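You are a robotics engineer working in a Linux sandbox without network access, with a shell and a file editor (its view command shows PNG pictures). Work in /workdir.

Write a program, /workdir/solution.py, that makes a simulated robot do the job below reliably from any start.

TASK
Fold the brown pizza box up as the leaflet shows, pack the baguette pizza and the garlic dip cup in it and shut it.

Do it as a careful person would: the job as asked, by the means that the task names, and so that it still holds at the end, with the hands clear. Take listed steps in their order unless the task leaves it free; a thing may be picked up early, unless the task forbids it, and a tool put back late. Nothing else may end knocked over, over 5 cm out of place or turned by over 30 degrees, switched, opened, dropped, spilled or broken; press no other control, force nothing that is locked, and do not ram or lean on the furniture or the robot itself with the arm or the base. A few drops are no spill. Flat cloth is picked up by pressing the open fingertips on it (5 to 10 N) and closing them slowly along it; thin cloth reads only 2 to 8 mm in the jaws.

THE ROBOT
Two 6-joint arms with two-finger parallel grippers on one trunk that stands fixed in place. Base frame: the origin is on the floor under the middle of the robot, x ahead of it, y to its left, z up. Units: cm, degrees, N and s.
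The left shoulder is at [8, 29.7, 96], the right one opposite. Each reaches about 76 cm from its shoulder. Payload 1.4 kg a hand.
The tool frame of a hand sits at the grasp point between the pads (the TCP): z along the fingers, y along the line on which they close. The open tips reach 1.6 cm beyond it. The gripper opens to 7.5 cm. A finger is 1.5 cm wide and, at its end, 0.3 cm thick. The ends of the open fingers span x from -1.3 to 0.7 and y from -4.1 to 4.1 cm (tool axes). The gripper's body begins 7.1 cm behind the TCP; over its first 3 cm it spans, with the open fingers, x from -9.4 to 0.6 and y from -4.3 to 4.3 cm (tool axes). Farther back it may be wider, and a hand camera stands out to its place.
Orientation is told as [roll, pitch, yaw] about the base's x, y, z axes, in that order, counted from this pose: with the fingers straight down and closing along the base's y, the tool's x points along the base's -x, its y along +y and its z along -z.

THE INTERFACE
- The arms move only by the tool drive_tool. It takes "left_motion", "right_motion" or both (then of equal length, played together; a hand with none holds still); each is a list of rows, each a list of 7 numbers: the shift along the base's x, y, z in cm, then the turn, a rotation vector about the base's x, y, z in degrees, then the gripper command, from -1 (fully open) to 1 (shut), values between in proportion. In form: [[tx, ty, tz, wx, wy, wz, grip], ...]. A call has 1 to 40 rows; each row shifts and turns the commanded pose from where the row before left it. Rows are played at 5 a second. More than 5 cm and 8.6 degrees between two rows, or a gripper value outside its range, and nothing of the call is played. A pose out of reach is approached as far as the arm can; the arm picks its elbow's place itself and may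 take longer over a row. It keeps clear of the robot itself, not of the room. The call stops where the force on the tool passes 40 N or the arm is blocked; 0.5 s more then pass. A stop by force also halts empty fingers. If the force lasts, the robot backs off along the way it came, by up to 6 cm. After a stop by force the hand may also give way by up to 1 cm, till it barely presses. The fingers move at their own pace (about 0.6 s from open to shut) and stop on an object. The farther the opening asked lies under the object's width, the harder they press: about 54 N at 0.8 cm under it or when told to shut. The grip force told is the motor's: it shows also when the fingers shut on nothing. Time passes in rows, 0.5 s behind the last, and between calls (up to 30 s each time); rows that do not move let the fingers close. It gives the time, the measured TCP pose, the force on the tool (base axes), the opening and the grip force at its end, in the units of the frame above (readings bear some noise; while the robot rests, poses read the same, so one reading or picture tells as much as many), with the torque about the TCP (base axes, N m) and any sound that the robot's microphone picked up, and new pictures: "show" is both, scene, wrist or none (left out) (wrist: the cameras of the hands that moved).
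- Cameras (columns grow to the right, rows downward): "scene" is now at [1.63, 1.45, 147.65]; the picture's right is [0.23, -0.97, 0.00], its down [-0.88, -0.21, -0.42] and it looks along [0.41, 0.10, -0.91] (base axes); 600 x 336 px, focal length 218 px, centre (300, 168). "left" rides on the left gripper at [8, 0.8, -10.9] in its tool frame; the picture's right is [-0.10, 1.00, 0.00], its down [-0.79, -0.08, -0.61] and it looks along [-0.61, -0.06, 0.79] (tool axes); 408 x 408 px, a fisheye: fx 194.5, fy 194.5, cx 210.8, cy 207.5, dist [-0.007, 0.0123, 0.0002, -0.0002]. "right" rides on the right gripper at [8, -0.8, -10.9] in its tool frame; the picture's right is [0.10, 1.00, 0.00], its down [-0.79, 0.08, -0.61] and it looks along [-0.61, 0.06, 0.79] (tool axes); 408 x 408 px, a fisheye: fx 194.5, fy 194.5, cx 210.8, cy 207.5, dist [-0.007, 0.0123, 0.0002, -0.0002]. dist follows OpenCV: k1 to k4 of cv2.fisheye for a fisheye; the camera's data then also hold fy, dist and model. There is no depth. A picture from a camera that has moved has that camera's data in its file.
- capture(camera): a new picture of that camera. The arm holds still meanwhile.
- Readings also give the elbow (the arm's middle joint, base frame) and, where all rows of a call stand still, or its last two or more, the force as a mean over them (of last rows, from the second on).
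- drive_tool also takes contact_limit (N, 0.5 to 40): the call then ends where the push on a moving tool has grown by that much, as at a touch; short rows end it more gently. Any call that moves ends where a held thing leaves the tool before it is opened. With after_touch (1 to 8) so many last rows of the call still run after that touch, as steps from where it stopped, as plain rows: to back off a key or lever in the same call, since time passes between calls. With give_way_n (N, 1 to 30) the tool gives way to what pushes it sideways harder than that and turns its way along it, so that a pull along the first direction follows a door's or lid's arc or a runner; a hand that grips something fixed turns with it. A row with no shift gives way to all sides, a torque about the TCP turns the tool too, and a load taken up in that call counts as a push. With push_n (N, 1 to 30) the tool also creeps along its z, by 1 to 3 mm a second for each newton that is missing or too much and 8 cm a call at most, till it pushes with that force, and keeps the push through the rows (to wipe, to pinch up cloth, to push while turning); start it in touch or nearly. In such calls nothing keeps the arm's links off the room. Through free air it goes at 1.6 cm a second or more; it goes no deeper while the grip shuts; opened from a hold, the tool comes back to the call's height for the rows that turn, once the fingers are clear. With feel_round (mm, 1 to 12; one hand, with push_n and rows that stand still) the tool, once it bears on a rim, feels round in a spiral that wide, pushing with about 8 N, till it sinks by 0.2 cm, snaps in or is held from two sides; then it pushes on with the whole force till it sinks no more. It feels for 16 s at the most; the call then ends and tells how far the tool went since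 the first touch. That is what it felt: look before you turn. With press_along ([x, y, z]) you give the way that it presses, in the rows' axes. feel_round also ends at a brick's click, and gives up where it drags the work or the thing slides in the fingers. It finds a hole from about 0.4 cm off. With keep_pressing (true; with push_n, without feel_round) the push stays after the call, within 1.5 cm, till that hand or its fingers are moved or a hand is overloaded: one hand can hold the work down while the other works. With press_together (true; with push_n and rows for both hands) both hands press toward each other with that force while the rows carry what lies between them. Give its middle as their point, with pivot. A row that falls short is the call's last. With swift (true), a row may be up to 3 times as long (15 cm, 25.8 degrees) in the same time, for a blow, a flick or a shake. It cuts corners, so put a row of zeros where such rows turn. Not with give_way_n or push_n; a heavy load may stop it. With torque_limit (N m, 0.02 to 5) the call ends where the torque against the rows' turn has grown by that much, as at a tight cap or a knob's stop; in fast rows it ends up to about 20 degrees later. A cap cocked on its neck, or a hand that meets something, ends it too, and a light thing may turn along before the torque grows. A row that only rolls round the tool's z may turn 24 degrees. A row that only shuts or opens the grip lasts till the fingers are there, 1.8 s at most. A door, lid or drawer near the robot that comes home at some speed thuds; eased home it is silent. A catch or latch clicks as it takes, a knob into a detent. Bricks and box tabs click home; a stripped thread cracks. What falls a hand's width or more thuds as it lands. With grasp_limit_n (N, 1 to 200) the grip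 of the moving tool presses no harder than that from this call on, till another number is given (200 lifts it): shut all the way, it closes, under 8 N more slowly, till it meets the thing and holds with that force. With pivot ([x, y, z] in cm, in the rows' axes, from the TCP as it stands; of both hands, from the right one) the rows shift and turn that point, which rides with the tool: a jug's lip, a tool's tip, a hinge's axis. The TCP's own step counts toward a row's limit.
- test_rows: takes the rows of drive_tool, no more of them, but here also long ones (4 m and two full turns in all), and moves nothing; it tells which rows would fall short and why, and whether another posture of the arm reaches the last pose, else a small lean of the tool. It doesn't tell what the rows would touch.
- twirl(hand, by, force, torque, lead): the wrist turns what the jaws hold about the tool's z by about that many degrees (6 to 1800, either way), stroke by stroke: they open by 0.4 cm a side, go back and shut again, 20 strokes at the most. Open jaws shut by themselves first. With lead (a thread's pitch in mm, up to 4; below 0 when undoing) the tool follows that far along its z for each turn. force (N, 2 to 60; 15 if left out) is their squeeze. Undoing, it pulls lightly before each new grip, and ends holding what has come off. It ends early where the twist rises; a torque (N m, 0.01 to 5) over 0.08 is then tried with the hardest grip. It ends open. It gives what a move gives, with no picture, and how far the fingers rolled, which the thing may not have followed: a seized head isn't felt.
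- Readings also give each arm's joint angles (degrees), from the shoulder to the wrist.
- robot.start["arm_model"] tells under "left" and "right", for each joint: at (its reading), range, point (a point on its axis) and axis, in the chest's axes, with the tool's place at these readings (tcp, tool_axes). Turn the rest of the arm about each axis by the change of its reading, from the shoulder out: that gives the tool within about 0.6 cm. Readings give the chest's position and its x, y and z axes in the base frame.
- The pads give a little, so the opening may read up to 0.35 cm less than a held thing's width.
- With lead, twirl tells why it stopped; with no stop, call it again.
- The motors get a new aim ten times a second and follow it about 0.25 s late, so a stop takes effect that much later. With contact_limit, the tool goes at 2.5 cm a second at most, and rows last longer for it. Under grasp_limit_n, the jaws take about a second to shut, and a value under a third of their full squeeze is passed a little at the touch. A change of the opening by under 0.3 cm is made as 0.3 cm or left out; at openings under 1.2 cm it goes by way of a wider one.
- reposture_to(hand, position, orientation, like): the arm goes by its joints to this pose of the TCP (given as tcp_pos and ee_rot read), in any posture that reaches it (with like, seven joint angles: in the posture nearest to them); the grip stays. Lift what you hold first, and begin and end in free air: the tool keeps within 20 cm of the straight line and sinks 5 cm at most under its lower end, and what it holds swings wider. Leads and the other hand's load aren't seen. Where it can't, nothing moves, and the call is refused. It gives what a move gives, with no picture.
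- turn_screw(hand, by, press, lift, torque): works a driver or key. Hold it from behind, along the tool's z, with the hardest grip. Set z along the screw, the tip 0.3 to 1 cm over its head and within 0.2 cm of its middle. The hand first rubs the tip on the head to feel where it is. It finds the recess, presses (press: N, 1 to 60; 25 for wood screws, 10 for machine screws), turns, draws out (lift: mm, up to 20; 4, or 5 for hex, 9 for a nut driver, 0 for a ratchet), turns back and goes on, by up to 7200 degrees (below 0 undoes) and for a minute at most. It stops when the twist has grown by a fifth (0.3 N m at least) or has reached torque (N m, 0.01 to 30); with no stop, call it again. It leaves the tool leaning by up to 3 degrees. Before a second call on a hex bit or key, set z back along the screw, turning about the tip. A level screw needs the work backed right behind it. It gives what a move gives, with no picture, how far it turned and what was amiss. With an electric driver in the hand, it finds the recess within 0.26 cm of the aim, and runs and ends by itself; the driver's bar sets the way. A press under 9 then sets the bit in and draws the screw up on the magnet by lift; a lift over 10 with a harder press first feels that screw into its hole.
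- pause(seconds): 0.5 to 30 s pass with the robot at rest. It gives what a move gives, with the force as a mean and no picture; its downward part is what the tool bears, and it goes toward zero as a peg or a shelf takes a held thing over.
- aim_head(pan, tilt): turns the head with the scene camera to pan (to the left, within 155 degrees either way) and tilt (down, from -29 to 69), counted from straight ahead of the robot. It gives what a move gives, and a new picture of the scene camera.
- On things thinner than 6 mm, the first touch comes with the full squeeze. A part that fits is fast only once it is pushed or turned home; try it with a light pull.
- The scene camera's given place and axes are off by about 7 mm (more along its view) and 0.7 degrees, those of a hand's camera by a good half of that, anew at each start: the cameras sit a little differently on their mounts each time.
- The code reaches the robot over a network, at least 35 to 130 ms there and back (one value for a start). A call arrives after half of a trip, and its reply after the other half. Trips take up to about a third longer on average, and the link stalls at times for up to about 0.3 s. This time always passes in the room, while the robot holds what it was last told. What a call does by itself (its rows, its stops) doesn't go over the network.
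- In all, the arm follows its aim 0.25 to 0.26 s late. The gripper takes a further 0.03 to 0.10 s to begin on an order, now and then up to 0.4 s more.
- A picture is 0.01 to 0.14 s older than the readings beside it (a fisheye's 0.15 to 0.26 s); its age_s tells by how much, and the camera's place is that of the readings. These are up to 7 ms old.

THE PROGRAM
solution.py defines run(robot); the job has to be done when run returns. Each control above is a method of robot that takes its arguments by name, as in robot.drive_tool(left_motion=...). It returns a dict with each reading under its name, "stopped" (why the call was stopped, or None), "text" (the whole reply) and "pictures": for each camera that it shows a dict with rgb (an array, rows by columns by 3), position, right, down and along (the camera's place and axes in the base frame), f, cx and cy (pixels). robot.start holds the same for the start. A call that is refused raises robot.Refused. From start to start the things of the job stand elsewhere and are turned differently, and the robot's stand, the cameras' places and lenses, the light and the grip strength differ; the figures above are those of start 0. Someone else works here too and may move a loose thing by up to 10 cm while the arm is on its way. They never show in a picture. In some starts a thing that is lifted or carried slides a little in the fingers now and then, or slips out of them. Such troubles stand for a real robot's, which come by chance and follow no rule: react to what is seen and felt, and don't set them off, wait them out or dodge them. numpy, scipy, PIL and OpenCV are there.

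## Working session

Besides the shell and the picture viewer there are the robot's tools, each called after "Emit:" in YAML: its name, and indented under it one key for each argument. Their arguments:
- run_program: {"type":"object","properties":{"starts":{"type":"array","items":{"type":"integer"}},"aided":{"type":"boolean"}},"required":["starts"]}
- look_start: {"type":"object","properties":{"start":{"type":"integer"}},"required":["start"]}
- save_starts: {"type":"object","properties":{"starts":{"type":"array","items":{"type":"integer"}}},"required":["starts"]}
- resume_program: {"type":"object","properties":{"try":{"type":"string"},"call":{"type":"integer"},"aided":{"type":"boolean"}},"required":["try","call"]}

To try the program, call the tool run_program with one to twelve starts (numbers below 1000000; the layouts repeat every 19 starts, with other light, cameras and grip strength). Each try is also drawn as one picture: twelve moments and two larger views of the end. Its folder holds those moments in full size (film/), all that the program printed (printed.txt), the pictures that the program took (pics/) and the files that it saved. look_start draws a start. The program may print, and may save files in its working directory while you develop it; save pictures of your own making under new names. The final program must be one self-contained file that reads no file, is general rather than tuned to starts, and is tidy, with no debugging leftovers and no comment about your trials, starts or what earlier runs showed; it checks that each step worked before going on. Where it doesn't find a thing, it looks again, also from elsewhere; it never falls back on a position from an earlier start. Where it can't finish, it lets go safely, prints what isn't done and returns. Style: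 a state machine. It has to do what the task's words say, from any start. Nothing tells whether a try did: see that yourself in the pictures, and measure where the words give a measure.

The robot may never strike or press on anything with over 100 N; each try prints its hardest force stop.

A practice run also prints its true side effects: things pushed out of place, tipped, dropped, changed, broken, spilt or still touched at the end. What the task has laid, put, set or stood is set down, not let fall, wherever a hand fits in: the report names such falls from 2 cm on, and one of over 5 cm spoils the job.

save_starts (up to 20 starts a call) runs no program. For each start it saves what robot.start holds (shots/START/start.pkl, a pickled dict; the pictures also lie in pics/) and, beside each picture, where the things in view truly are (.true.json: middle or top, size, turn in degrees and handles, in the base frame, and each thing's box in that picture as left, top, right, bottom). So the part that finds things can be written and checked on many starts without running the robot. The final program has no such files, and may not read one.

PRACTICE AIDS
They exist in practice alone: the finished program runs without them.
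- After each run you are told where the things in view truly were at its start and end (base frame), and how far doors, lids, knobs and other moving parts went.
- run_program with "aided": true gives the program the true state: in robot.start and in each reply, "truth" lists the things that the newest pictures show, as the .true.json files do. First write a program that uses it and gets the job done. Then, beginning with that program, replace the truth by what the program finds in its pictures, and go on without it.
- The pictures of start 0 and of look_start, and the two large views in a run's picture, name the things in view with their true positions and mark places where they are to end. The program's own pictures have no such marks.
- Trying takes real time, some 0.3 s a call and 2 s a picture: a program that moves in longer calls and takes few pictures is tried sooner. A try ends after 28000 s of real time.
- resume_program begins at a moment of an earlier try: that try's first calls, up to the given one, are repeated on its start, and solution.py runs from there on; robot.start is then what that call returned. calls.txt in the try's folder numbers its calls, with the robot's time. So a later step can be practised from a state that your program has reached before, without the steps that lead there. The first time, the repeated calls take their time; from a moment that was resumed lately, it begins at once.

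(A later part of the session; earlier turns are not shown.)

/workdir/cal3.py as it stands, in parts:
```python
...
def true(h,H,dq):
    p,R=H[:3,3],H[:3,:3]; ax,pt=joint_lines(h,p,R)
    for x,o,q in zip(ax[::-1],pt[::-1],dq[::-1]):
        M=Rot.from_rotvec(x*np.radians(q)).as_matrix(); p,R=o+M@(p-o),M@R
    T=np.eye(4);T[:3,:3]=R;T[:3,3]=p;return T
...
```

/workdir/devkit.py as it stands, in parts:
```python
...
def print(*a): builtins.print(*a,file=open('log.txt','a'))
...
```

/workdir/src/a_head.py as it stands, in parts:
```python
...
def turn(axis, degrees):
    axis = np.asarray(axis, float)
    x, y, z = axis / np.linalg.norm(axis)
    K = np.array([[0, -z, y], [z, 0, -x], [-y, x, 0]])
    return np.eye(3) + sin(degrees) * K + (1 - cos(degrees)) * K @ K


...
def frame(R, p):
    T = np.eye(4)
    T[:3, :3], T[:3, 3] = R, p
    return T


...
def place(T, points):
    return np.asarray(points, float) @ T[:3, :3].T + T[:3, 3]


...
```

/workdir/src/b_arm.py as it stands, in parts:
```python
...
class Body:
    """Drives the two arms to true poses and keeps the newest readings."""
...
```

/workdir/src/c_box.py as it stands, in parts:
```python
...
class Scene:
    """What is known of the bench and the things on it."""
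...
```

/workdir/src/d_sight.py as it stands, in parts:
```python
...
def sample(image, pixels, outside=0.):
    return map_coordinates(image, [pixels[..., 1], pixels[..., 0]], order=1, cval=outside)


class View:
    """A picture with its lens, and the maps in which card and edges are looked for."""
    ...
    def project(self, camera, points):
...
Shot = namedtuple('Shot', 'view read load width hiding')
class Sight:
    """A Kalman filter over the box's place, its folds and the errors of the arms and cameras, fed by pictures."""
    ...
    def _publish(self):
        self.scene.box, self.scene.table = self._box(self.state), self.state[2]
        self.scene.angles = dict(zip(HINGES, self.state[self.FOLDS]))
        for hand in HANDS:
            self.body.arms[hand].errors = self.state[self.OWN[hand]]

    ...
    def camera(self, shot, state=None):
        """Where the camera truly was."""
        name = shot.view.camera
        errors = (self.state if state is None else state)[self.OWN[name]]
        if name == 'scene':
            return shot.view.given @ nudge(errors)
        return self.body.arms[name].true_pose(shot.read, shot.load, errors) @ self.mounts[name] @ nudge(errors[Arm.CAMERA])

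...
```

Emit:
run_program:
  starts: [0,4,8,9,14,18]
  aided: true

```text
start 0: the program ran to its end; ended at 54 s after 22 calls; force stops 0; side effects: none; picture: runs/058_start0/film.png
truly, at the start (base frame, cm): brown pizza box middle [40.0, 25.4, 74.1], turned -15.0 degrees; baguette pizza middle [43.1, -3.2, 75.3], turned -5.0 degrees; brown pizza box inside top [40.0, 25.6, 74.3], turned -15.0 degrees; garlic dip cup middle [61.0, 14.1, 75.4], turned 53.0 degrees; brown pizza box left side middle [29.2, 28.3, 74.1], turned to 0.0 degrees (shut 90.0, open 0.0); brown pizza box left front ear middle [26.1, 16.8, 74.1], turned to -0.0 degrees (shut 90.0, open 0.0); brown pizza box left back ear middle [32.2, 39.6, 74.1], turned to 0.0 degrees (shut 90.0, open 0.0); brown pizza box front wall middle [37.0, 14.1, 74.1], turned to -0.0 degrees (shut 90.0, open 0.0); brown pizza box wall top middle [36.3, 11.7, 74.1], turned to 0.0 degrees (shut 90.0, open 0.0); brown pizza box back wall middle [43.0, 36.7, 74.1], turned to -0.0 degrees (shut 90.0, open 0.0); brown pizza box inner wall middle [35.7, 9.3, 74.1], turned to 0.0 degrees (shut 90.0, open 0.0); brown pizza box right side middle [50.8, 22.5, 74.1], turned to 0.0 degrees (shut 90.0, open 0.0); brown pizza box right front ear middle [47.7, 11.0, 74.1], turned to -0.0 degrees (shut 90.0, open 0.0); brown pizza box left lid wing middle [36.1, 50.5, 74.1], turned to 0.0 degrees (shut 90.0, open 0.0); brown pizza box right back ear middle [53.8, 33.8, 74.1], turned to 0.0 degrees (shut 90.0, open 0.0); brown pizza box lid middle [45.9, 47.6, 74.1], turned to 0.0 degrees (shut 90.0, open 0.0)
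truly, at the end (base frame, cm): brown pizza box middle [40.0, 25.4, 74.1], turned -15.0 degrees; baguette pizza middle [43.1, -3.2, 75.3], turned -5.0 degrees; brown pizza box inside top [40.0, 25.6, 74.3], turned -15.0 degrees; garlic dip cup middle [61.0, 14.1, 75.4], turned 53.0 degrees; brown pizza box left lid wing middle [36.1, 50.5, 74.1], turned to 0.0 degrees (shut 90.0, open 0.0); brown pizza box left back ear middle [32.2, 39.6, 74.1], turned to 0.0 degrees (shut 90.0, open 0.0); brown pizza box left side middle [29.2, 28.3, 74.1], turned to 0.0 degrees (shut 90.0, open 0.0); brown pizza box lid middle [45.9, 47.6, 74.1], turned to 0.0 degrees (shut 90.0, open 0.0); brown pizza box back wall middle [43.0, 36.7, 74.1], turned to -0.0 degrees (shut 90.0, open 0.0); brown pizza box lid flap middle [48.7, 58.0, 74.1], turned to 0.0 degrees (shut 90.0, open 0.0); brown pizza box right lid wing middle [55.9, 45.2, 74.1], turned to 0.0 degrees (shut 90.0, open 0.0); brown pizza box left front ear middle [26.1, 16.8, 74.1], turned to -0.0 degrees (shut 90.0, open 0.0)
truly, parts that move: brown pizza box left side turns from 90 (shut) to 0 (open) degrees: 0 at the start, 0 to 0 on the way, 0 at the end; brown pizza box left front ear turns from 90 (shut) to 0 (open) degrees: -0 at the start, -0 to -0 on the way, -0 at the end; brown pizza box left back ear turns from 90 (shut) to 0 (open) degrees: 0 at the start, 0 to 0 on the way, 0 at the end; brown pizza box front wall turns from 90 (shut) to 0 (open) degrees: -0 at the start, -0 to -0 on the way, -0 at the end; brown pizza box wall top turns from 90 (shut) to 0 (open) degrees: 0 at the start, 0 to 0 on the way, 0 at the end; brown pizza box back wall turns from 90 (shut) to 0 (open) degrees: -0 at the start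, -0 to -0 on the way, -0 at the end; brown pizza box inner wall turns from 90 (shut) to 0 (open) degrees: 0 at the start, 0 to 0 on the way, 0 at the end; brown pizza box right side turns from 90 (shut) to 0 (open) degrees: 0 at the start, 0 to 0 on the way, 0 at the end

start 4: the program ran to its end; ended at 44 s after 16 calls; force stops 0; side effects: none; picture: runs/058_start4/film.png
truly, at the start (base frame, cm): brown pizza box middle [43.1, 31.6, 74.1], turned 9.0 degrees; baguette pizza middle [40.6, -1.4, 75.3], turned 18.0 degrees; brown pizza box inside top [43.1, 31.7, 74.3], turned 9.0 degrees; garlic dip cup middle [59.2, -0.3, 75.4], turned -167.0 degrees; brown pizza box left side middle [32.1, 29.7, 74.1], turned to 0.0 degrees (shut 90.0, open 0.0); brown pizza box left back ear middle [30.2, 41.2, 74.1], turned to 0.0 degrees (shut 90.0, open 0.0); brown pizza box left front ear middle [34.1, 17.9, 74.1], turned to -0.0 degrees (shut 90.0, open 0.0); brown pizza box back wall middle [41.2, 43.1, 74.1], turned to -0.0 degrees (shut 90.0, open 0.0); brown pizza box front wall middle [45.1, 20.0, 74.1], turned to -0.0 degrees (shut 90.0, open 0.0); brown pizza box wall top middle [45.5, 17.5, 74.1], turned to 0.0 degrees (shut 90.0, open 0.0); brown pizza box left lid wing middle [29.2, 52.8, 74.1], turned to 0.0 degrees (shut 90.0, open 0.0); brown pizza box inner wall middle [45.9, 15.1, 74.1], turned to 0.0 degrees (shut 90.0, open 0.0); brown pizza box right side middle [54.2, 33.4, 74.1], turned to 0.0 degrees (shut 90.0, open 0.0); brown pizza box lid middle [39.4, 54.2, 74.1], turned to 0.0 degrees (shut 90.0, open 0.0); brown pizza box right back ear middle [52.3, 44.9, 74.1], turned to 0.0 degrees (shut 90.0, open 0.0);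 brown pizza box right front ear middle [56.2, 21.6, 74.1], turned to -0.0 degrees (shut 90.0, open 0.0)
truly, at the end (base frame, cm): brown pizza box middle [43.1, 31.6, 74.1], turned 9.0 degrees; baguette pizza middle [40.6, -1.4, 75.3], turned 18.0 degrees; brown pizza box inside top [43.1, 31.7, 74.3], turned 9.0 degrees; garlic dip cup middle [59.2, -0.3, 75.4], turned -167.0 degrees; brown pizza box left lid wing middle [29.2, 52.8, 74.1], turned to 0.0 degrees (shut 90.0, open 0.0); brown pizza box left back ear middle [30.2, 41.2, 74.1], turned to 0.0 degrees (shut 90.0, open 0.0); brown pizza box lid middle [39.4, 54.2, 74.1], turned to 0.0 degrees (shut 90.0, open 0.0); brown pizza box back wall middle [41.2, 43.1, 74.1], turned to -0.0 degrees (shut 90.0, open 0.0); brown pizza box lid flap middle [37.6, 64.8, 74.1], turned to 0.0 degrees (shut 90.0, open 0.0); brown pizza box left side middle [32.1, 29.7, 74.1], turned to 0.0 degrees (shut 90.0, open 0.0); brown pizza box right lid wing middle [49.4, 56.1, 74.1], turned to 0.0 degrees (shut 90.0, open 0.0); brown pizza box right back ear middle [52.3, 44.9, 74.1], turned to 0.0 degrees (shut 90.0, open 0.0)
truly, parts that move: brown pizza box left side turns from 90 (shut) to 0 (open) degrees: 0 at the start, 0 to 0 on the way, 0 at the end; brown pizza box left back ear turns from 90 (shut) to 0 (open) degrees: 0 at the start, 0 to 0 on the way, 0 at the end; brown pizza box left front ear turns from 90 (shut) to 0 (open) degrees: -0 at the start, -0 to -0 on the way, -0 at the end; brown pizza box back wall turns from 90 (shut) to 0 (open) degrees: -0 at the start, -0 to -0 on the way, -0 at the end; brown pizza box front wall turns from 90 (shut) to 0 (open) degrees: -0 at the start, -0 to -0 on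 the way, -0 at the end; brown pizza box wall top turns from 90 (shut) to 0 (open) degrees: 0 at the start, 0 to 0 on the way, 0 at the end; brown pizza box left lid wing turns from 90 (shut) to 0 (open) degrees: 0 at the start, 0 to 0 on the way, 0 at the end; brown pizza box inner wall turns from 90 (shut) to 0 (open) degrees: 0 at the start, 0 to 0 on the way, 0 at the end

start 8: the program ran to its end; ended at 58 s after 22 calls; force stops 0; side effects: none; picture: runs/058_start8/film.png
truly, at the start (base frame, cm): brown pizza box middle [39.1, -6.2, 74.1], turned 11.0 degrees; baguette pizza middle [56.2, -26.1, 75.3], turned 13.0 degrees; brown pizza box inside top [39.1, -6.0, 74.3], turned 11.0 degrees; garlic dip cup middle [60.8, -9.1, 75.4], turned 71.0 degrees; brown pizza box left back ear middle [25.9, 3.2, 74.1], turned to 0.0 degrees (shut 90.0, open 0.0); brown pizza box left front ear middle [30.3, -20.0, 74.1], turned to -0.0 degrees (shut 90.0, open 0.0); brown pizza box back wall middle [36.9, 5.3, 74.1], turned to -0.0 degrees (shut 90.0, open 0.0); brown pizza box left lid wing middle [24.7, 14.7, 74.1], turned to 0.0 degrees (shut 90.0, open 0.0); brown pizza box left side middle [28.1, -8.3, 74.1], turned to 0.0 degrees (shut 90.0, open 0.0); brown pizza box inner wall middle [42.2, -22.6, 74.1], turned to 0.0 degrees (shut 90.0, open 0.0); brown pizza box wall top middle [41.7, -20.2, 74.1], turned to 0.0 degrees (shut 90.0, open 0.0); brown pizza box front wall middle [41.3, -17.7, 74.1], turned to -0.0 degrees (shut 90.0, open 0.0); brown pizza box lid middle [34.8, 16.3, 74.1], turned to 0.0 degrees (shut 90.0, open 0.0); brown pizza box right back ear middle [47.9, 7.3, 74.1], turned to 0.0 degrees (shut 90.0, open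 0.0); brown pizza box right lid wing middle [44.9, 18.5, 74.1], turned to 0.0 degrees (shut 90.0, open 0.0); brown pizza box lid flap middle [32.8, 26.9, 74.1], turned to 0.0 degrees (shut 90.0, open 0.0)
truly, at the end (base frame, cm): brown pizza box middle [39.1, -6.2, 74.1], turned 11.0 degrees; baguette pizza middle [56.2, -26.1, 75.3], turned 13.0 degrees; brown pizza box inside top [39.1, -6.0, 74.3], turned 11.0 degrees; garlic dip cup middle [60.8, -9.1, 75.4], turned 71.0 degrees; brown pizza box lid flap middle [32.8, 26.9, 74.1], turned to 0.0 degrees (shut 90.0, open 0.0); brown pizza box left front ear middle [30.3, -20.0, 74.1], turned to -0.0 degrees (shut 90.0, open 0.0)
truly, parts that move: brown pizza box left back ear turns from 90 (shut) to 0 (open) degrees: 0 at the start, 0 to 0 on the way, 0 at the end; brown pizza box left front ear turns from 90 (shut) to 0 (open) degrees: -0 at the start, -0 to -0 on the way, -0 at the end; brown pizza box back wall turns from 90 (shut) to 0 (open) degrees: -0 at the start, -0 to -0 on the way, -0 at the end; brown pizza box left lid wing turns from 90 (shut) to 0 (open) degrees: 0 at the start, 0 to 0 on the way, 0 at the end; brown pizza box left side turns from 90 (shut) to 0 (open) degrees: 0 at the start, 0 to 0 on the way, 0 at the end; brown pizza box inner wall turns from 90 (shut) to 0 (open) degrees: 0 at the start, 0 to 0 on the way, 0 at the end; brown pizza box wall top turns from 90 (shut) to 0 (open) degrees: 0 at the start, 0 to 0 on the way, 0 at the end; brown pizza box front wall turns from 90 (shut) to 0 (open) degrees: -0 at the start, -0 to -0 on the way, -0 at the end

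start 9: the program ran to its end; ended at 62 s after 22 calls; force stops 0; side effects: none; picture: runs/058_start9/film.png
truly, at the start (base frame, cm): brown pizza box middle [43.5, 11.6, 74.1], turned -3.0 degrees; baguette pizza middle [38.4, -13.2, 75.3], turned -17.0 degrees; brown pizza box inside top [43.5, 11.7, 74.3], turned -3.0 degrees; garlic dip cup middle [60.5, -10.7, 75.4], turned 27.0 degrees; brown pizza box left front ear middle [31.8, 0.2, 74.1], turned to -0.0 degrees (shut 90.0, open 0.0); brown pizza box inner wall middle [42.8, -5.1, 74.1], turned to 0.0 degrees (shut 90.0, open 0.0); brown pizza box wall top middle [42.9, -2.6, 74.1], turned to 0.0 degrees (shut 90.0, open 0.0); brown pizza box left side middle [32.3, 12.1, 74.1], turned to 0.0 degrees (shut 90.0, open 0.0); brown pizza box front wall middle [43.0, -0.1, 74.1], turned to -0.0 degrees (shut 90.0, open 0.0); brown pizza box left back ear middle [32.9, 23.7, 74.1], turned to 0.0 degrees (shut 90.0, open 0.0); brown pizza box back wall middle [44.1, 23.3, 74.1], turned to -0.0 degrees (shut 90.0, open 0.0); brown pizza box left lid wing middle [34.4, 35.2, 74.1], turned to 0.0 degrees (shut 90.0, open 0.0); brown pizza box right front ear middle [54.2, -0.9, 74.1], turned to -0.0 degrees (shut 90.0, open 0.0); brown pizza box lid middle [44.6, 34.5, 74.1], turned to 0.0 degrees (shut 90.0, open 0.0); brown pizza box right side middle [54.7, 11.0, 74.1], turned to 0.0 degrees (shut 90.0, open 0.0); brown pizza box right back ear middle [55.3, 22.7, 74.1], turned to 0.0 degrees (shut 90.0, open 0.0)
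truly, at the end (base frame, cm): brown pizza box middle [43.5, 11.6, 74.1], turned -3.0 degrees; baguette pizza middle [38.4, -13.2, 75.3], turned -17.0 degrees; brown pizza box inside top [43.5, 11.7, 74.3], turned -3.0 degrees; garlic dip cup middle [60.5, -10.7, 75.4], turned 27.0 degrees; brown pizza box left lid wing middle [34.4, 35.2, 74.1], turned to 0.0 degrees (shut 90.0, open 0.0); brown pizza box lid flap middle [45.1, 45.2, 74.1], turned to 0.0 degrees (shut 90.0, open 0.0); brown pizza box lid middle [44.6, 34.5, 74.1], turned to 0.0 degrees (shut 90.0, open 0.0); brown pizza box left back ear middle [32.9, 23.7, 74.1], turned to 0.0 degrees (shut 90.0, open 0.0); brown pizza box back wall middle [44.1, 23.3, 74.1], turned to -0.0 degrees (shut 90.0, open 0.0)
truly, parts that move: brown pizza box left front ear turns from 90 (shut) to 0 (open) degrees: -0 at the start, -0 to -0 on the way, -0 at the end; brown pizza box inner wall turns from 90 (shut) to 0 (open) degrees: 0 at the start, 0 to 0 on the way, 0 at the end; brown pizza box wall top turns from 90 (shut) to 0 (open) degrees: 0 at the start, 0 to 0 on the way, 0 at the end; brown pizza box left side turns from 90 (shut) to 0 (open) degrees: 0 at the start, 0 to 0 on the way, 0 at the end; brown pizza box front wall turns from 90 (shut) to 0 (open) degrees: -0 at the start, -0 to -0 on the way, -0 at the end; brown pizza box left back ear turns from 90 (shut) to 0 (open) degrees: 0 at the start, 0 to 0 on the way, 0 at the end; brown pizza box back wall turns from 90 (shut) to 0 (open) degrees: -0 at the start, -0 to -0 on the way, -0 at the end; brown pizza box left lid wing turns from 90 (shut) to 0 (open) degrees: 0 at the start, 0 to 0 on the way, 0 at the end

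start 14: the program ran to its end; ended at 58 s after 22 calls; force stops 0; side effects: none; picture: runs/058_start14/film.png
truly, at the start (base frame, cm): brown pizza box middle [42.3, 7.5, 74.1], turned 5.0 degrees; baguette pizza middle [42.9, -18.7, 75.3], turned 151.0 degrees; brown pizza box inside top [42.3, 7.6, 74.3], turned 5.0 degrees; garlic dip cup middle [59.8, -13.9, 75.4], turned -13.0 degrees; brown pizza box left side middle [31.2, 6.5, 74.1], turned to 0.0 degrees (shut 90.0, open 0.0); brown pizza box left back ear middle [30.2, 18.1, 74.1], turned to 0.0 degrees (shut 90.0, open 0.0); brown pizza box back wall middle [41.3, 19.2, 74.1], turned to -0.0 degrees (shut 90.0, open 0.0); brown pizza box left front ear middle [32.2, -5.4, 74.1], turned to -0.0 degrees (shut 90.0, open 0.0); brown pizza box left lid wing middle [30.1, 29.7, 74.1], turned to 0.0 degrees (shut 90.0, open 0.0); brown pizza box inner wall middle [43.8, -9.1, 74.1], turned to 0.0 degrees (shut 90.0, open 0.0); brown pizza box front wall middle [43.4, -4.2, 74.1], turned to -0.0 degrees (shut 90.0, open 0.0); brown pizza box lid middle [40.4, 30.3, 74.1], turned to 0.0 degrees (shut 90.0, open 0.0); brown pizza box wall top middle [43.6, -6.7, 74.1], turned to 0.0 degrees (shut 90.0, open 0.0); brown pizza box right side middle [53.5, 8.4, 74.1], turned to 0.0 degrees (shut 90.0, open 0.0); brown pizza box right back ear middle [52.5, 20.1, 74.1], turned to 0.0 degrees (shut 90.0, open 0.0); brown pizza box right lid wing middle [50.6, 31.5, 74.1], turned to 0.0 degrees (shut 90.0, open 0.0)
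truly, at the end (base frame, cm): brown pizza box middle [42.3, 7.5, 74.1], turned 5.0 degrees; baguette pizza middle [42.9, -18.7, 75.3], turned 151.0 degrees; brown pizza box inside top [42.3, 7.6, 74.3], turned 5.0 degrees; garlic dip cup middle [59.8, -13.9, 75.4], turned -13.0 degrees; brown pizza box lid flap middle [39.4, 41.0, 74.1], turned to 0.0 degrees (shut 90.0, open 0.0); brown pizza box left lid wing middle [30.1, 29.7, 74.1], turned to 0.0 degrees (shut 90.0, open 0.0); brown pizza box lid middle [40.4, 30.3, 74.1], turned to 0.0 degrees (shut 90.0, open 0.0); brown pizza box left back ear middle [30.2, 18.1, 74.1], turned to 0.0 degrees (shut 90.0, open 0.0); brown pizza box right lid wing middle [50.6, 31.5, 74.1], turned to 0.0 degrees (shut 90.0, open 0.0)
truly, parts that move: brown pizza box left side turns from 90 (shut) to 0 (open) degrees: 0 at the start, 0 to 0 on the way, 0 at the end; brown pizza box left back ear turns from 90 (shut) to 0 (open) degrees: 0 at the start, 0 to 0 on the way, 0 at the end; brown pizza box back wall turns from 90 (shut) to 0 (open) degrees: -0 at the start, -0 to -0 on the way, -0 at the end; brown pizza box left front ear turns from 90 (shut) to 0 (open) degrees: -0 at the start, -0 to -0 on the way, -0 at the end; brown pizza box left lid wing turns from 90 (shut) to 0 (open) degrees: 0 at the start, 0 to 0 on the way, 0 at the end; brown pizza box inner wall turns from 90 (shut) to 0 (open) degrees: 0 at the start, 0 to 0 on the way, 0 at the end; brown pizza box front wall turns from 90 (shut) to 0 (open) degrees: -0 at the start, -0 to -0 on the way, -0 at the end; brown pizza box lid turns from 90 (shut) to 0 (open) degrees: 0 at the start, 0 to 0 on the way, 0 at the end

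start 18: the program ran to its end; ended at 54 s after 22 calls; force stops 0; side effects: none; picture: runs/058_start18/film.png
truly, at the start (base frame, cm): brown pizza box middle [51.8, 13.3, 74.1], turned 23.0 degrees; baguette pizza middle [61.2, -16.1, 75.3], turned -153.0 degrees; brown pizza box inside top [51.7, 13.4, 74.3], turned 23.0 degrees; garlic dip cup middle [42.5, -14.6, 75.4], turned -89.0 degrees; brown pizza box left back ear middle [36.9, 19.6, 74.1], turned to 0.0 degrees (shut 90.0, open 0.0); brown pizza box left side middle [41.5, 8.9, 74.1], turned to 0.0 degrees (shut 90.0, open 0.0); brown pizza box left lid wing middle [33.2, 30.6, 74.1], turned to 0.0 degrees (shut 90.0, open 0.0); brown pizza box back wall middle [47.1, 24.1, 74.1], turned to -0.0 degrees (shut 90.0, open 0.0); brown pizza box lid middle [42.7, 34.4, 74.1], turned to 0.0 degrees (shut 90.0, open 0.0); brown pizza box left front ear middle [46.2, -2.1, 74.1], turned to 0.0 degrees (shut 90.0, open 0.0); brown pizza box right back ear middle [57.5, 28.4, 74.1], turned to 0.0 degrees (shut 90.0, open 0.0); brown pizza box front wall middle [56.4, 2.5, 74.1], turned to -0.0 degrees (shut 90.0, open 0.0); brown pizza box right side middle [62.1, 17.7, 74.1], turned to 0.0 degrees (shut 90.0, open 0.0); brown pizza box lid flap middle [38.5, 44.2, 74.1], turned to 0.0 degrees (shut 90.0, open 0.0); brown pizza box right lid wing middle [52.0, 38.7, 74.1], turned to 0.0 degrees (shut 90.0, open 0.0); brown pizza box wall top middle [57.4, 0.2, 74.1], turned to 0.0 degrees (shut 90.0, open 0.0)
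truly, at the end (base frame, cm): brown pizza box middle [51.8, 13.3, 74.1], turned 23.0 degrees; baguette pizza middle [61.2, -16.1, 75.3], turned -153.0 degrees; brown pizza box inside top [51.7, 13.4, 74.3], turned 23.0 degrees; garlic dip cup middle [42.5, -14.6, 75.4], turned -89.0 degrees; brown pizza box lid flap middle [38.5, 44.2, 74.1], turned to 0.0 degrees (shut 90.0, open 0.0); brown pizza box left lid wing middle [33.2, 30.6, 74.1], turned to 0.0 degrees (shut 90.0, open 0.0); brown pizza box lid middle [42.7, 34.4, 74.1], turned to 0.0 degrees (shut 90.0, open 0.0); brown pizza box right lid wing middle [52.0, 38.7, 74.1], turned to 0.0 degrees (shut 90.0, open 0.0); brown pizza box left back ear middle [36.9, 19.6, 74.1], turned to 0.0 degrees (shut 90.0, open 0.0)
truly, parts that move: brown pizza box left back ear turns from 90 (shut) to 0 (open) degrees: 0 at the start, 0 to 0 on the way, 0 at the end; brown pizza box left side turns from 90 (shut) to 0 (open) degrees: 0 at the start, 0 to 0 on the way, 0 at the end; brown pizza box left lid wing turns from 90 (shut) to 0 (open) degrees: 0 at the start, 0 to 0 on the way, 0 at the end; brown pizza box back wall turns from 90 (shut) to 0 (open) degrees: -0 at the start, -0 to -0 on the way, -0 at the end; brown pizza box lid turns from 90 (shut) to 0 (open) degrees: 0 at the start, 0 to 0 on the way, 0 at the end; brown pizza box left front ear turns from 90 (shut) to 0 (open) degrees: 0 at the start, 0 to 0 on the way, 0 at the end; brown pizza box right back ear turns from 90 (shut) to 0 (open) degrees: 0 at the start, 0 to 0 on the way, 0 at the end; brown pizza box front wall turns from 90 (shut) to 0 (open) degrees: -0 at the start, -0 to -0 on the way, -0 at the end
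```

```bash
cd /workdir; ls runs | tail -7; W=170 ./L 20 | grep -v '^    ' 
```

```text
055_start14
058_start0
058_start14
058_start18
058_start4
058_start8
058_start9
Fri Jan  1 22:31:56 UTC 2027
== runs/058_start0
  #4 see s ok 275 1.00 -0.4 0.1 0.8 -0.0 
  #6 see l ok 231 1.00 -0.4 0.0 0.4 -0.0 
  #8 see l ok 166 0.97 -0.5 0.0 0.5 -0.1 
  #10 see l ok 190 0.98 -0.4 0.1 0.3 -0.0 
  #12 see l ok 237 1.00 -0.4 0.0 0.3 0.0 
  #15 see r ok 232 1.00 -0.2 -0.1 0.3 -0.1 
  #17 see r ok 227 1.00 -0.1 -0.1 0.3 -0.1 
  #19 see r ok 213 1.01 -0.1 -0.1 0.2 0.1 
  #21 see r ok 238 1.00 -0.1 -0.1 0.2 0.1 
t 54.1
== runs/058_start14
  #4 see s ok 276 1.00 0.2 0.5 -0.1 0.6 
  #6 see l ok 225 1.00 -0.3 0.1 -0.3 0.6 
  #8 see l ok 170 0.98 -0.4 0.1 -0.2 0.6 
  #10 see l ok 162 0.96 -0.3 0.1 -0.3 0.6 
  #12 see l ok 213 0.98 -0.4 0.2 -0.2 0.6 
  #15 see r ok 260 1.02 -0.4 0.0 -0.3 0.5 
  #17 see r ok 260 1.00 -0.5 -0.0 -0.2 0.5 
  #19 see r ok 172 1.02 -0.5 0.0 -0.3 0.5 
  #21 see r ok 257 1.02 -0.5 0.0 -0.3 0.5 
t 57.8
== runs/058_start18
  #4 see s ok 277 1.00 -0.0 -0.0 0.0 0.0 
  #6 see l ok 193 0.96 -0.0 -0.1 -0.1 0.1 
  #8 see l ok 185 0.98 -0.1 -0.3 -0.0 0.1 
  #10 see l ok 160 0.96 -0.1 -0.3 -0.0 0.1 
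  #12 see l ok 196 0.97 -0.1 -0.2 -0.0 0.1 
  #15 see r ok 191 1.02 -0.1 -0.3 0.0 0.2 
  #17 see r ok 266 1.00 -0.1 -0.4 0.0 0.2 
  #19 see r ok 165 1.01 -0.1 -0.4 0.1 0.2 
  #21 see r ok 206 1.00 -0.1 -0.4 0.1 0.2 
t 53.8
== runs/058_start4
  #4 see s ok 276 1.00 -0.4 -0.3 1.4 1.0 
  #6 see l ok 224 0.99 0.0 -0.3 1.0 1.0 
  #8 see l ok 179 0.98 0.0 -0.3 1.0 1.0 
  #10 see l ok 177 0.98 0.0 -0.2 0.9 1.0 
  #12 see l ok 229 0.99 0.1 -0.2 0.8 1.0 
none
none
  #15 see r ok 216 1.01 0.0 -0.2 0.6 0.9 
none
t 43.9
== runs/058_start8
  #4 see s ok 277 1.00 -0.3 1.0 -0.6 0.5 
  #6 see l ok 213 0.98 -0.1 0.4 -0.5 0.2 
  #8 see l ok 177 1.00 -0.1 0.4 -0.5 0.1 
  #10 see l ok 164 0.93 -0.1 0.4 -0.5 0.1 
  #12 see l ok 209 0.97 -0.1 0.4 -0.5 0.2 
  #15 see r ok 228 0.99 -0.1 0.3 -0.4 0.0 
  #17 see r ok 215 1.00 -0.1 0.3 -0.4 0.1 
  #19 see r ok 143 0.99 -0.1 0.3 -0.4 0.2 
  #21 see r ok 225 0.99 -0.1 0.3 -0.4 0.2 
t 57.7
== runs/058_start9
  #4 see s ok 277 1.00 0.8 0.5 0.1 0.8 
  #6 see l ok 267 0.99 0.1 0.2 -0.4 0.9 
  #8 see l ok 171 0.98 0.0 0.3 -0.2 0.8 
  #10 see l ok 186 0.99 0.0 0.3 -0.2 0.9 
  #12 see l ok 249 0.99 -0.0 0.3 -0.2 0.9 
  #15 see r ok 259 1.01 -0.1 0.1 -0.4 0.9 
  #17 see r ok 214 1.00 -0.2 0.2 -0.3 0.8 
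  #19 see r ok 173 1.00 -0.3 0.1 -0.2 0.6 
  #21 see r ok 259 1.01 -0.3 0.1 -0.3 0.6 
t 62.3
```

```bash
cd /workdir; cat > off.py <<'E'
import glob,sys,time,json,pickle
exec(''.join(open(f).read() for f in sorted(glob.glob('src/*.py'))))
f2=lambda a,n=2: ' '.join(f'{x:.{n}f}' for x in np.ravel(a))
class R:
    start=pickle.load(open('shots/0/start.pkl','rb'))
def load(f,when='after'):
    d=pickle.load(open(f,'rb')); b=Body(R); sc=Scene(); S=Sight(b,sc); S.mounts=d['mounts']
    S.state,S.doubt,S.postures=d['before']; sc.food=d['food']
    if when=='after': S.state=d['after']
    S._publish(); return S,Shot(View(d['camera'],d['pic']),*d['rest']),d
def grid(ims,cols,name='view/a.png'):
    H=max(i.shape[0] for i in ims);W=max(i.shape[1] for i in ims)
    ims=[np.pad(np.uint8(i),((0,H-i.shape[0]+2),(0,W-i.shape[1]+2),(0,0))) for i in ims]
    while len(ims)%cols: ims.append(ims[0]*0)
    cv2.imwrite(name,np.vstack([np.hstack(ims[i:i+cols]) for i in range(0,len(ims),cols)])[...,::-1])
E
cat > t.py <<'E'
exec(open('off.py').read())
ims=[]
for r in sorted(glob.glob('runs/058_*')):
    S,sh,d=load(r+'/shot_0004.pkl')
    xs,ys=np.mgrid[85:10:-.25,70:-45:-.25]; P=np.stack([xs,ys,np.full(xs.shape,S.scene.table)],-1)
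    px=np.float32(sh.view.project(S.camera(sh),P)); ims.append(cv2.remap(d['pic']['rgb'],px[...,0],px[...,1],cv2.INTER_LINEAR))
grid(ims,3)
E
python3 t.py
```

```text
(no output)
```

View /workdir/view/a.png

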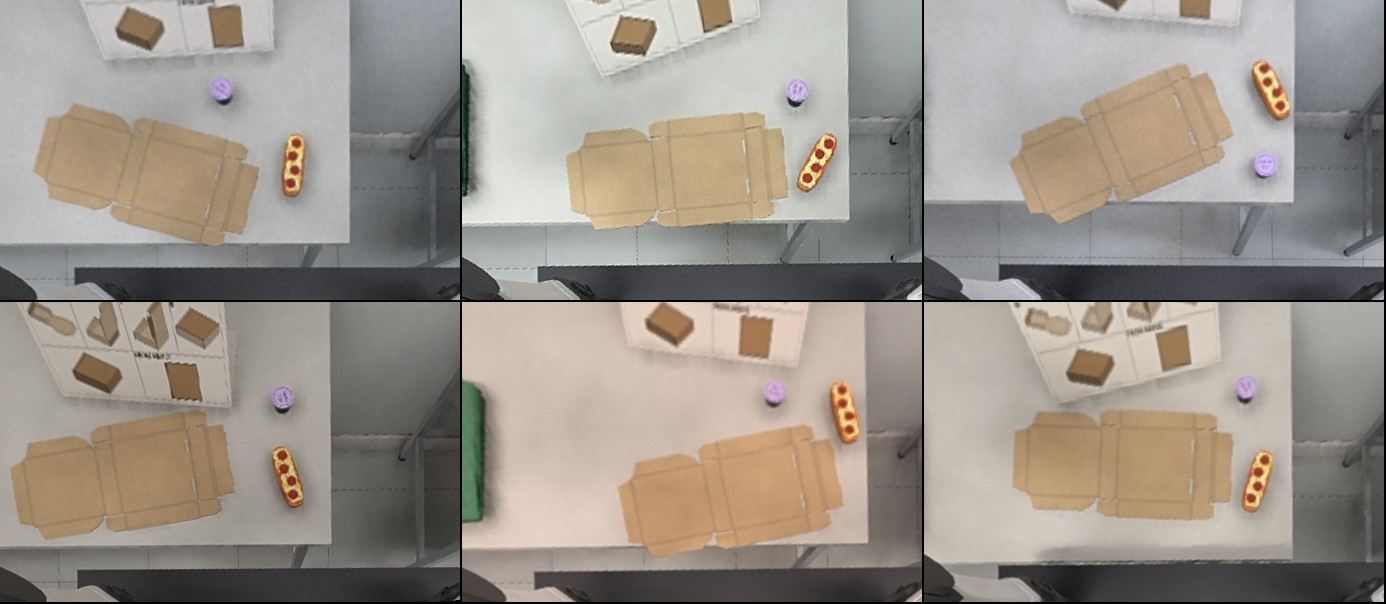

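```bash
cd /workdir; python3 - <<'E'
import json,glob
seen={}
for k in range(19):
    T={t['name']:t for f in glob.glob(f'shots/{k}/pics/*.true.json') for t in json.load(open(f))['things']}
    for n,t in T.items():
        if 'pizza box' not in n and n not in seen: seen[n]=1; print(k,{a:b for a,b in t.items() if a!='box'})
E
cat > t.py <<'E'
exec(open('off.py').read())
ims=[]
for r in ('0','4','18'):
  for n in (4,6,15):
    S,sh,d=load(f'runs/058_start{r}/shot_{n:04d}.pkl'); im=d['pic']['rgb']
    ims.append(im[:,80:520] if n==4 else im[::-1,::-1][72:])
grid(ims,3)
E
python3 t.py
```

```text
0 {'name': 'baguette pizza', 'centre': [43.1, -3.2, 75.3], 'size': [15.0, 5.2, 2.6], 'yaw': -5.0, 'tilt': 0, 'foot_top_z': [74.0, 76.6]}
0 {'name': 'garlic dip cup', 'centre': [61.0, 14.1, 75.4], 'size': [5.4, 5.4, 2.9], 'yaw': 53.0, 'tilt': 0, 'foot_top_z': [74.0, 76.9]}
```

View /workdir/view/a.png

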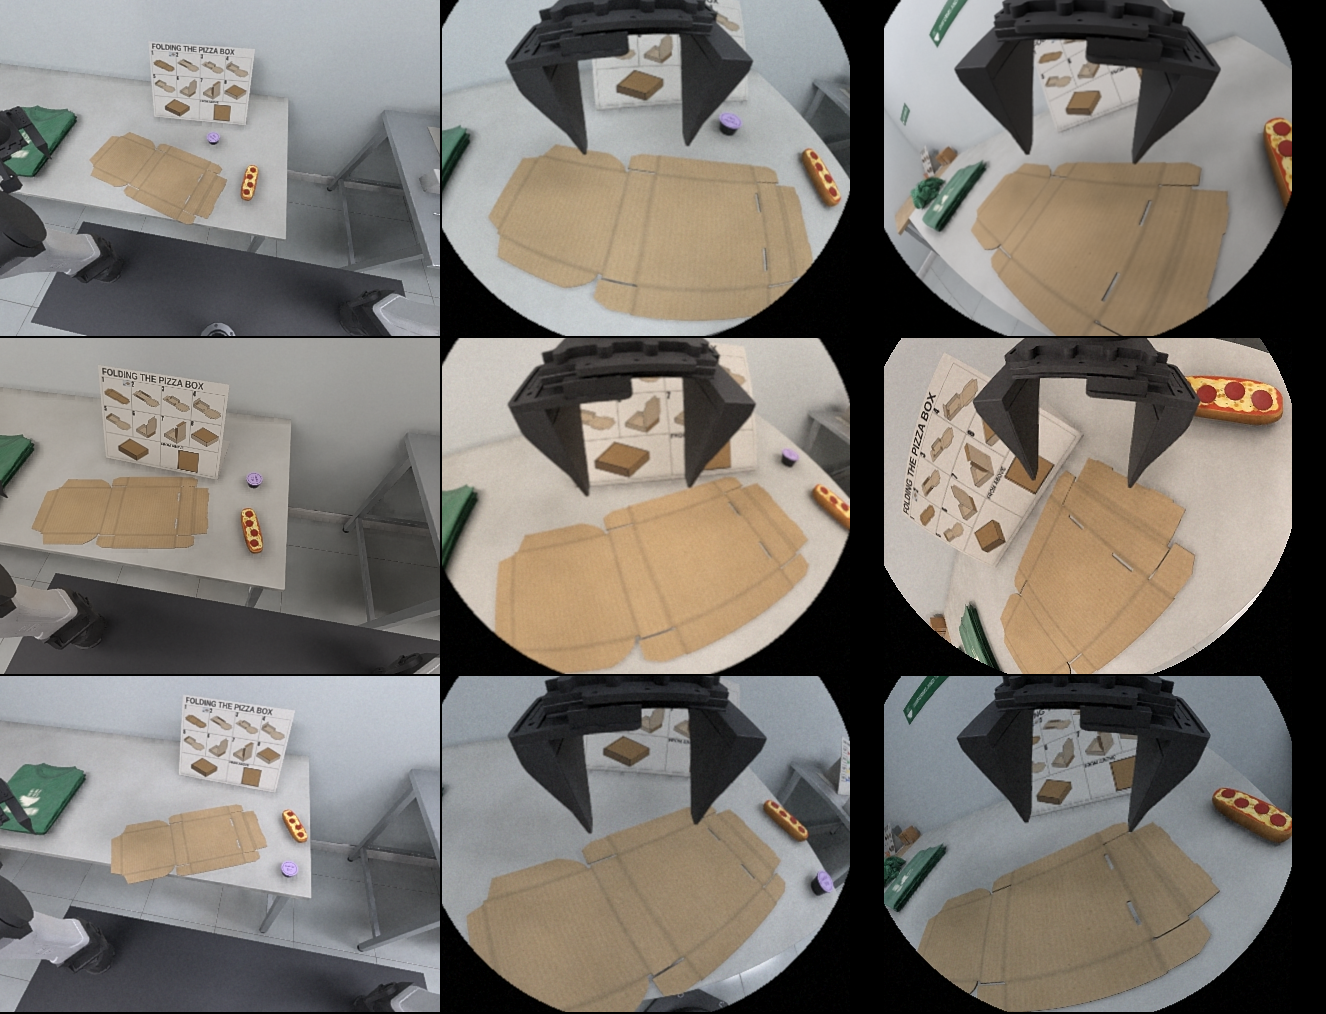

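```bash
cd /workdir; cat > t.py <<'E'
exec(open('off.py').read())
ims=[]
for r in ('0','4','8','9'):
  for n in (4,15):
    S,sh,d=load(f'runs/058_start{r}/shot_{n:04d}.pkl'); T=d['T']; v=sh.view; cam=S.camera(sh)
    b=T['baguette pizza']; B=frame(turn(Z,b['yaw']),[*b['centre'][:2],74]); c=T['garlic dip cup']
    def stat(P):
        px=v.project(cam,P); a=np.array([sample(v.tint[...,k],px) for k in (0,2)]); return f2(np.percentile(a[0],[10,50,90]))+' b '+f2(np.percentile(a[1],[10,50,90]))
    g=np.mgrid[-1:1.01:.1,-1:1.01:.1,0:1].reshape(3,-1).T
    print(r,n,'bag',stat(place(B,g*[6,1.5,0]+[0,0,2.4])),'| cup',stat(g*1.3+[*c['centre'][:2],76.9]),'| card',stat(place(S.scene.box,g*8)))
    if n==15:
        xs,ys=np.mgrid[10:-10:-.08,7:-7:-.08]; px=np.float32(v.project(cam,place(B,np.stack([xs,ys,0*xs+1.8],-1)))); ims.append(cv2.remap(d['pic']['rgb'],px[...,0],px[...,1],1))
        ims.append(cv2.remap(np.uint8(np.clip(v.tint*[150,0,-100]+[0,0,0],0,255)),px[...,0],px[...,1],1))
grid(ims,8)
E
python3 t.py
```

```text
0 4 bag 0.17 0.31 0.77 b -0.50 -0.42 -0.35 | cup 0.13 0.14 0.15 b 0.24 0.26 0.28 | card 0.16 0.17 0.17 b -0.26 -0.25 -0.24
0 15 bag 0.00 0.00 0.89 b -0.52 0.00 0.00 | cup -0.00 0.01 0.01 b -0.03 -0.03 -0.02 | card 0.15 0.16 0.16 b -0.29 -0.28 -0.27
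4 4 bag 0.15 0.36 0.87 b -0.52 -0.41 -0.31 | cup 0.11 0.13 0.15 b 0.24 0.26 0.30 | card 0.15 0.16 0.17 b -0.26 -0.26 -0.25
4 15 bag 0.00 0.31 0.86 b -0.53 -0.28 -0.00 | cup -0.02 0.01 0.04 b -0.05 -0.01 0.01 | card 0.14 0.15 0.16 b -0.29 -0.28 -0.26
8 4 bag 0.08 0.17 0.54 b -0.55 -0.35 -0.09 | cup 0.06 0.12 0.14 b 0.10 0.22 0.26 | card 0.15 0.16 0.16 b -0.26 -0.25 -0.24
8 15 bag 0.14 0.32 0.90 b -0.52 -0.39 -0.13 | cup 0.13 0.15 0.16 b 0.21 0.23 0.26 | card 0.16 0.17 0.18 b -0.29 -0.28 -0.27
9 4 bag 0.13 0.25 0.73 b -0.49 -0.40 -0.33 | cup 0.11 0.12 0.14 b 0.19 0.23 0.25 | card 0.16 0.16 0.17 b -0.26 -0.26 -0.25
9 15 bag -0.03 0.10 0.89 b -0.52 -0.15 -0.00 | cup 0.09 0.11 0.12 b 0.14 0.23 0.26 | card 0.14 0.15 0.15 b -0.28 -0.27 -0.26
```

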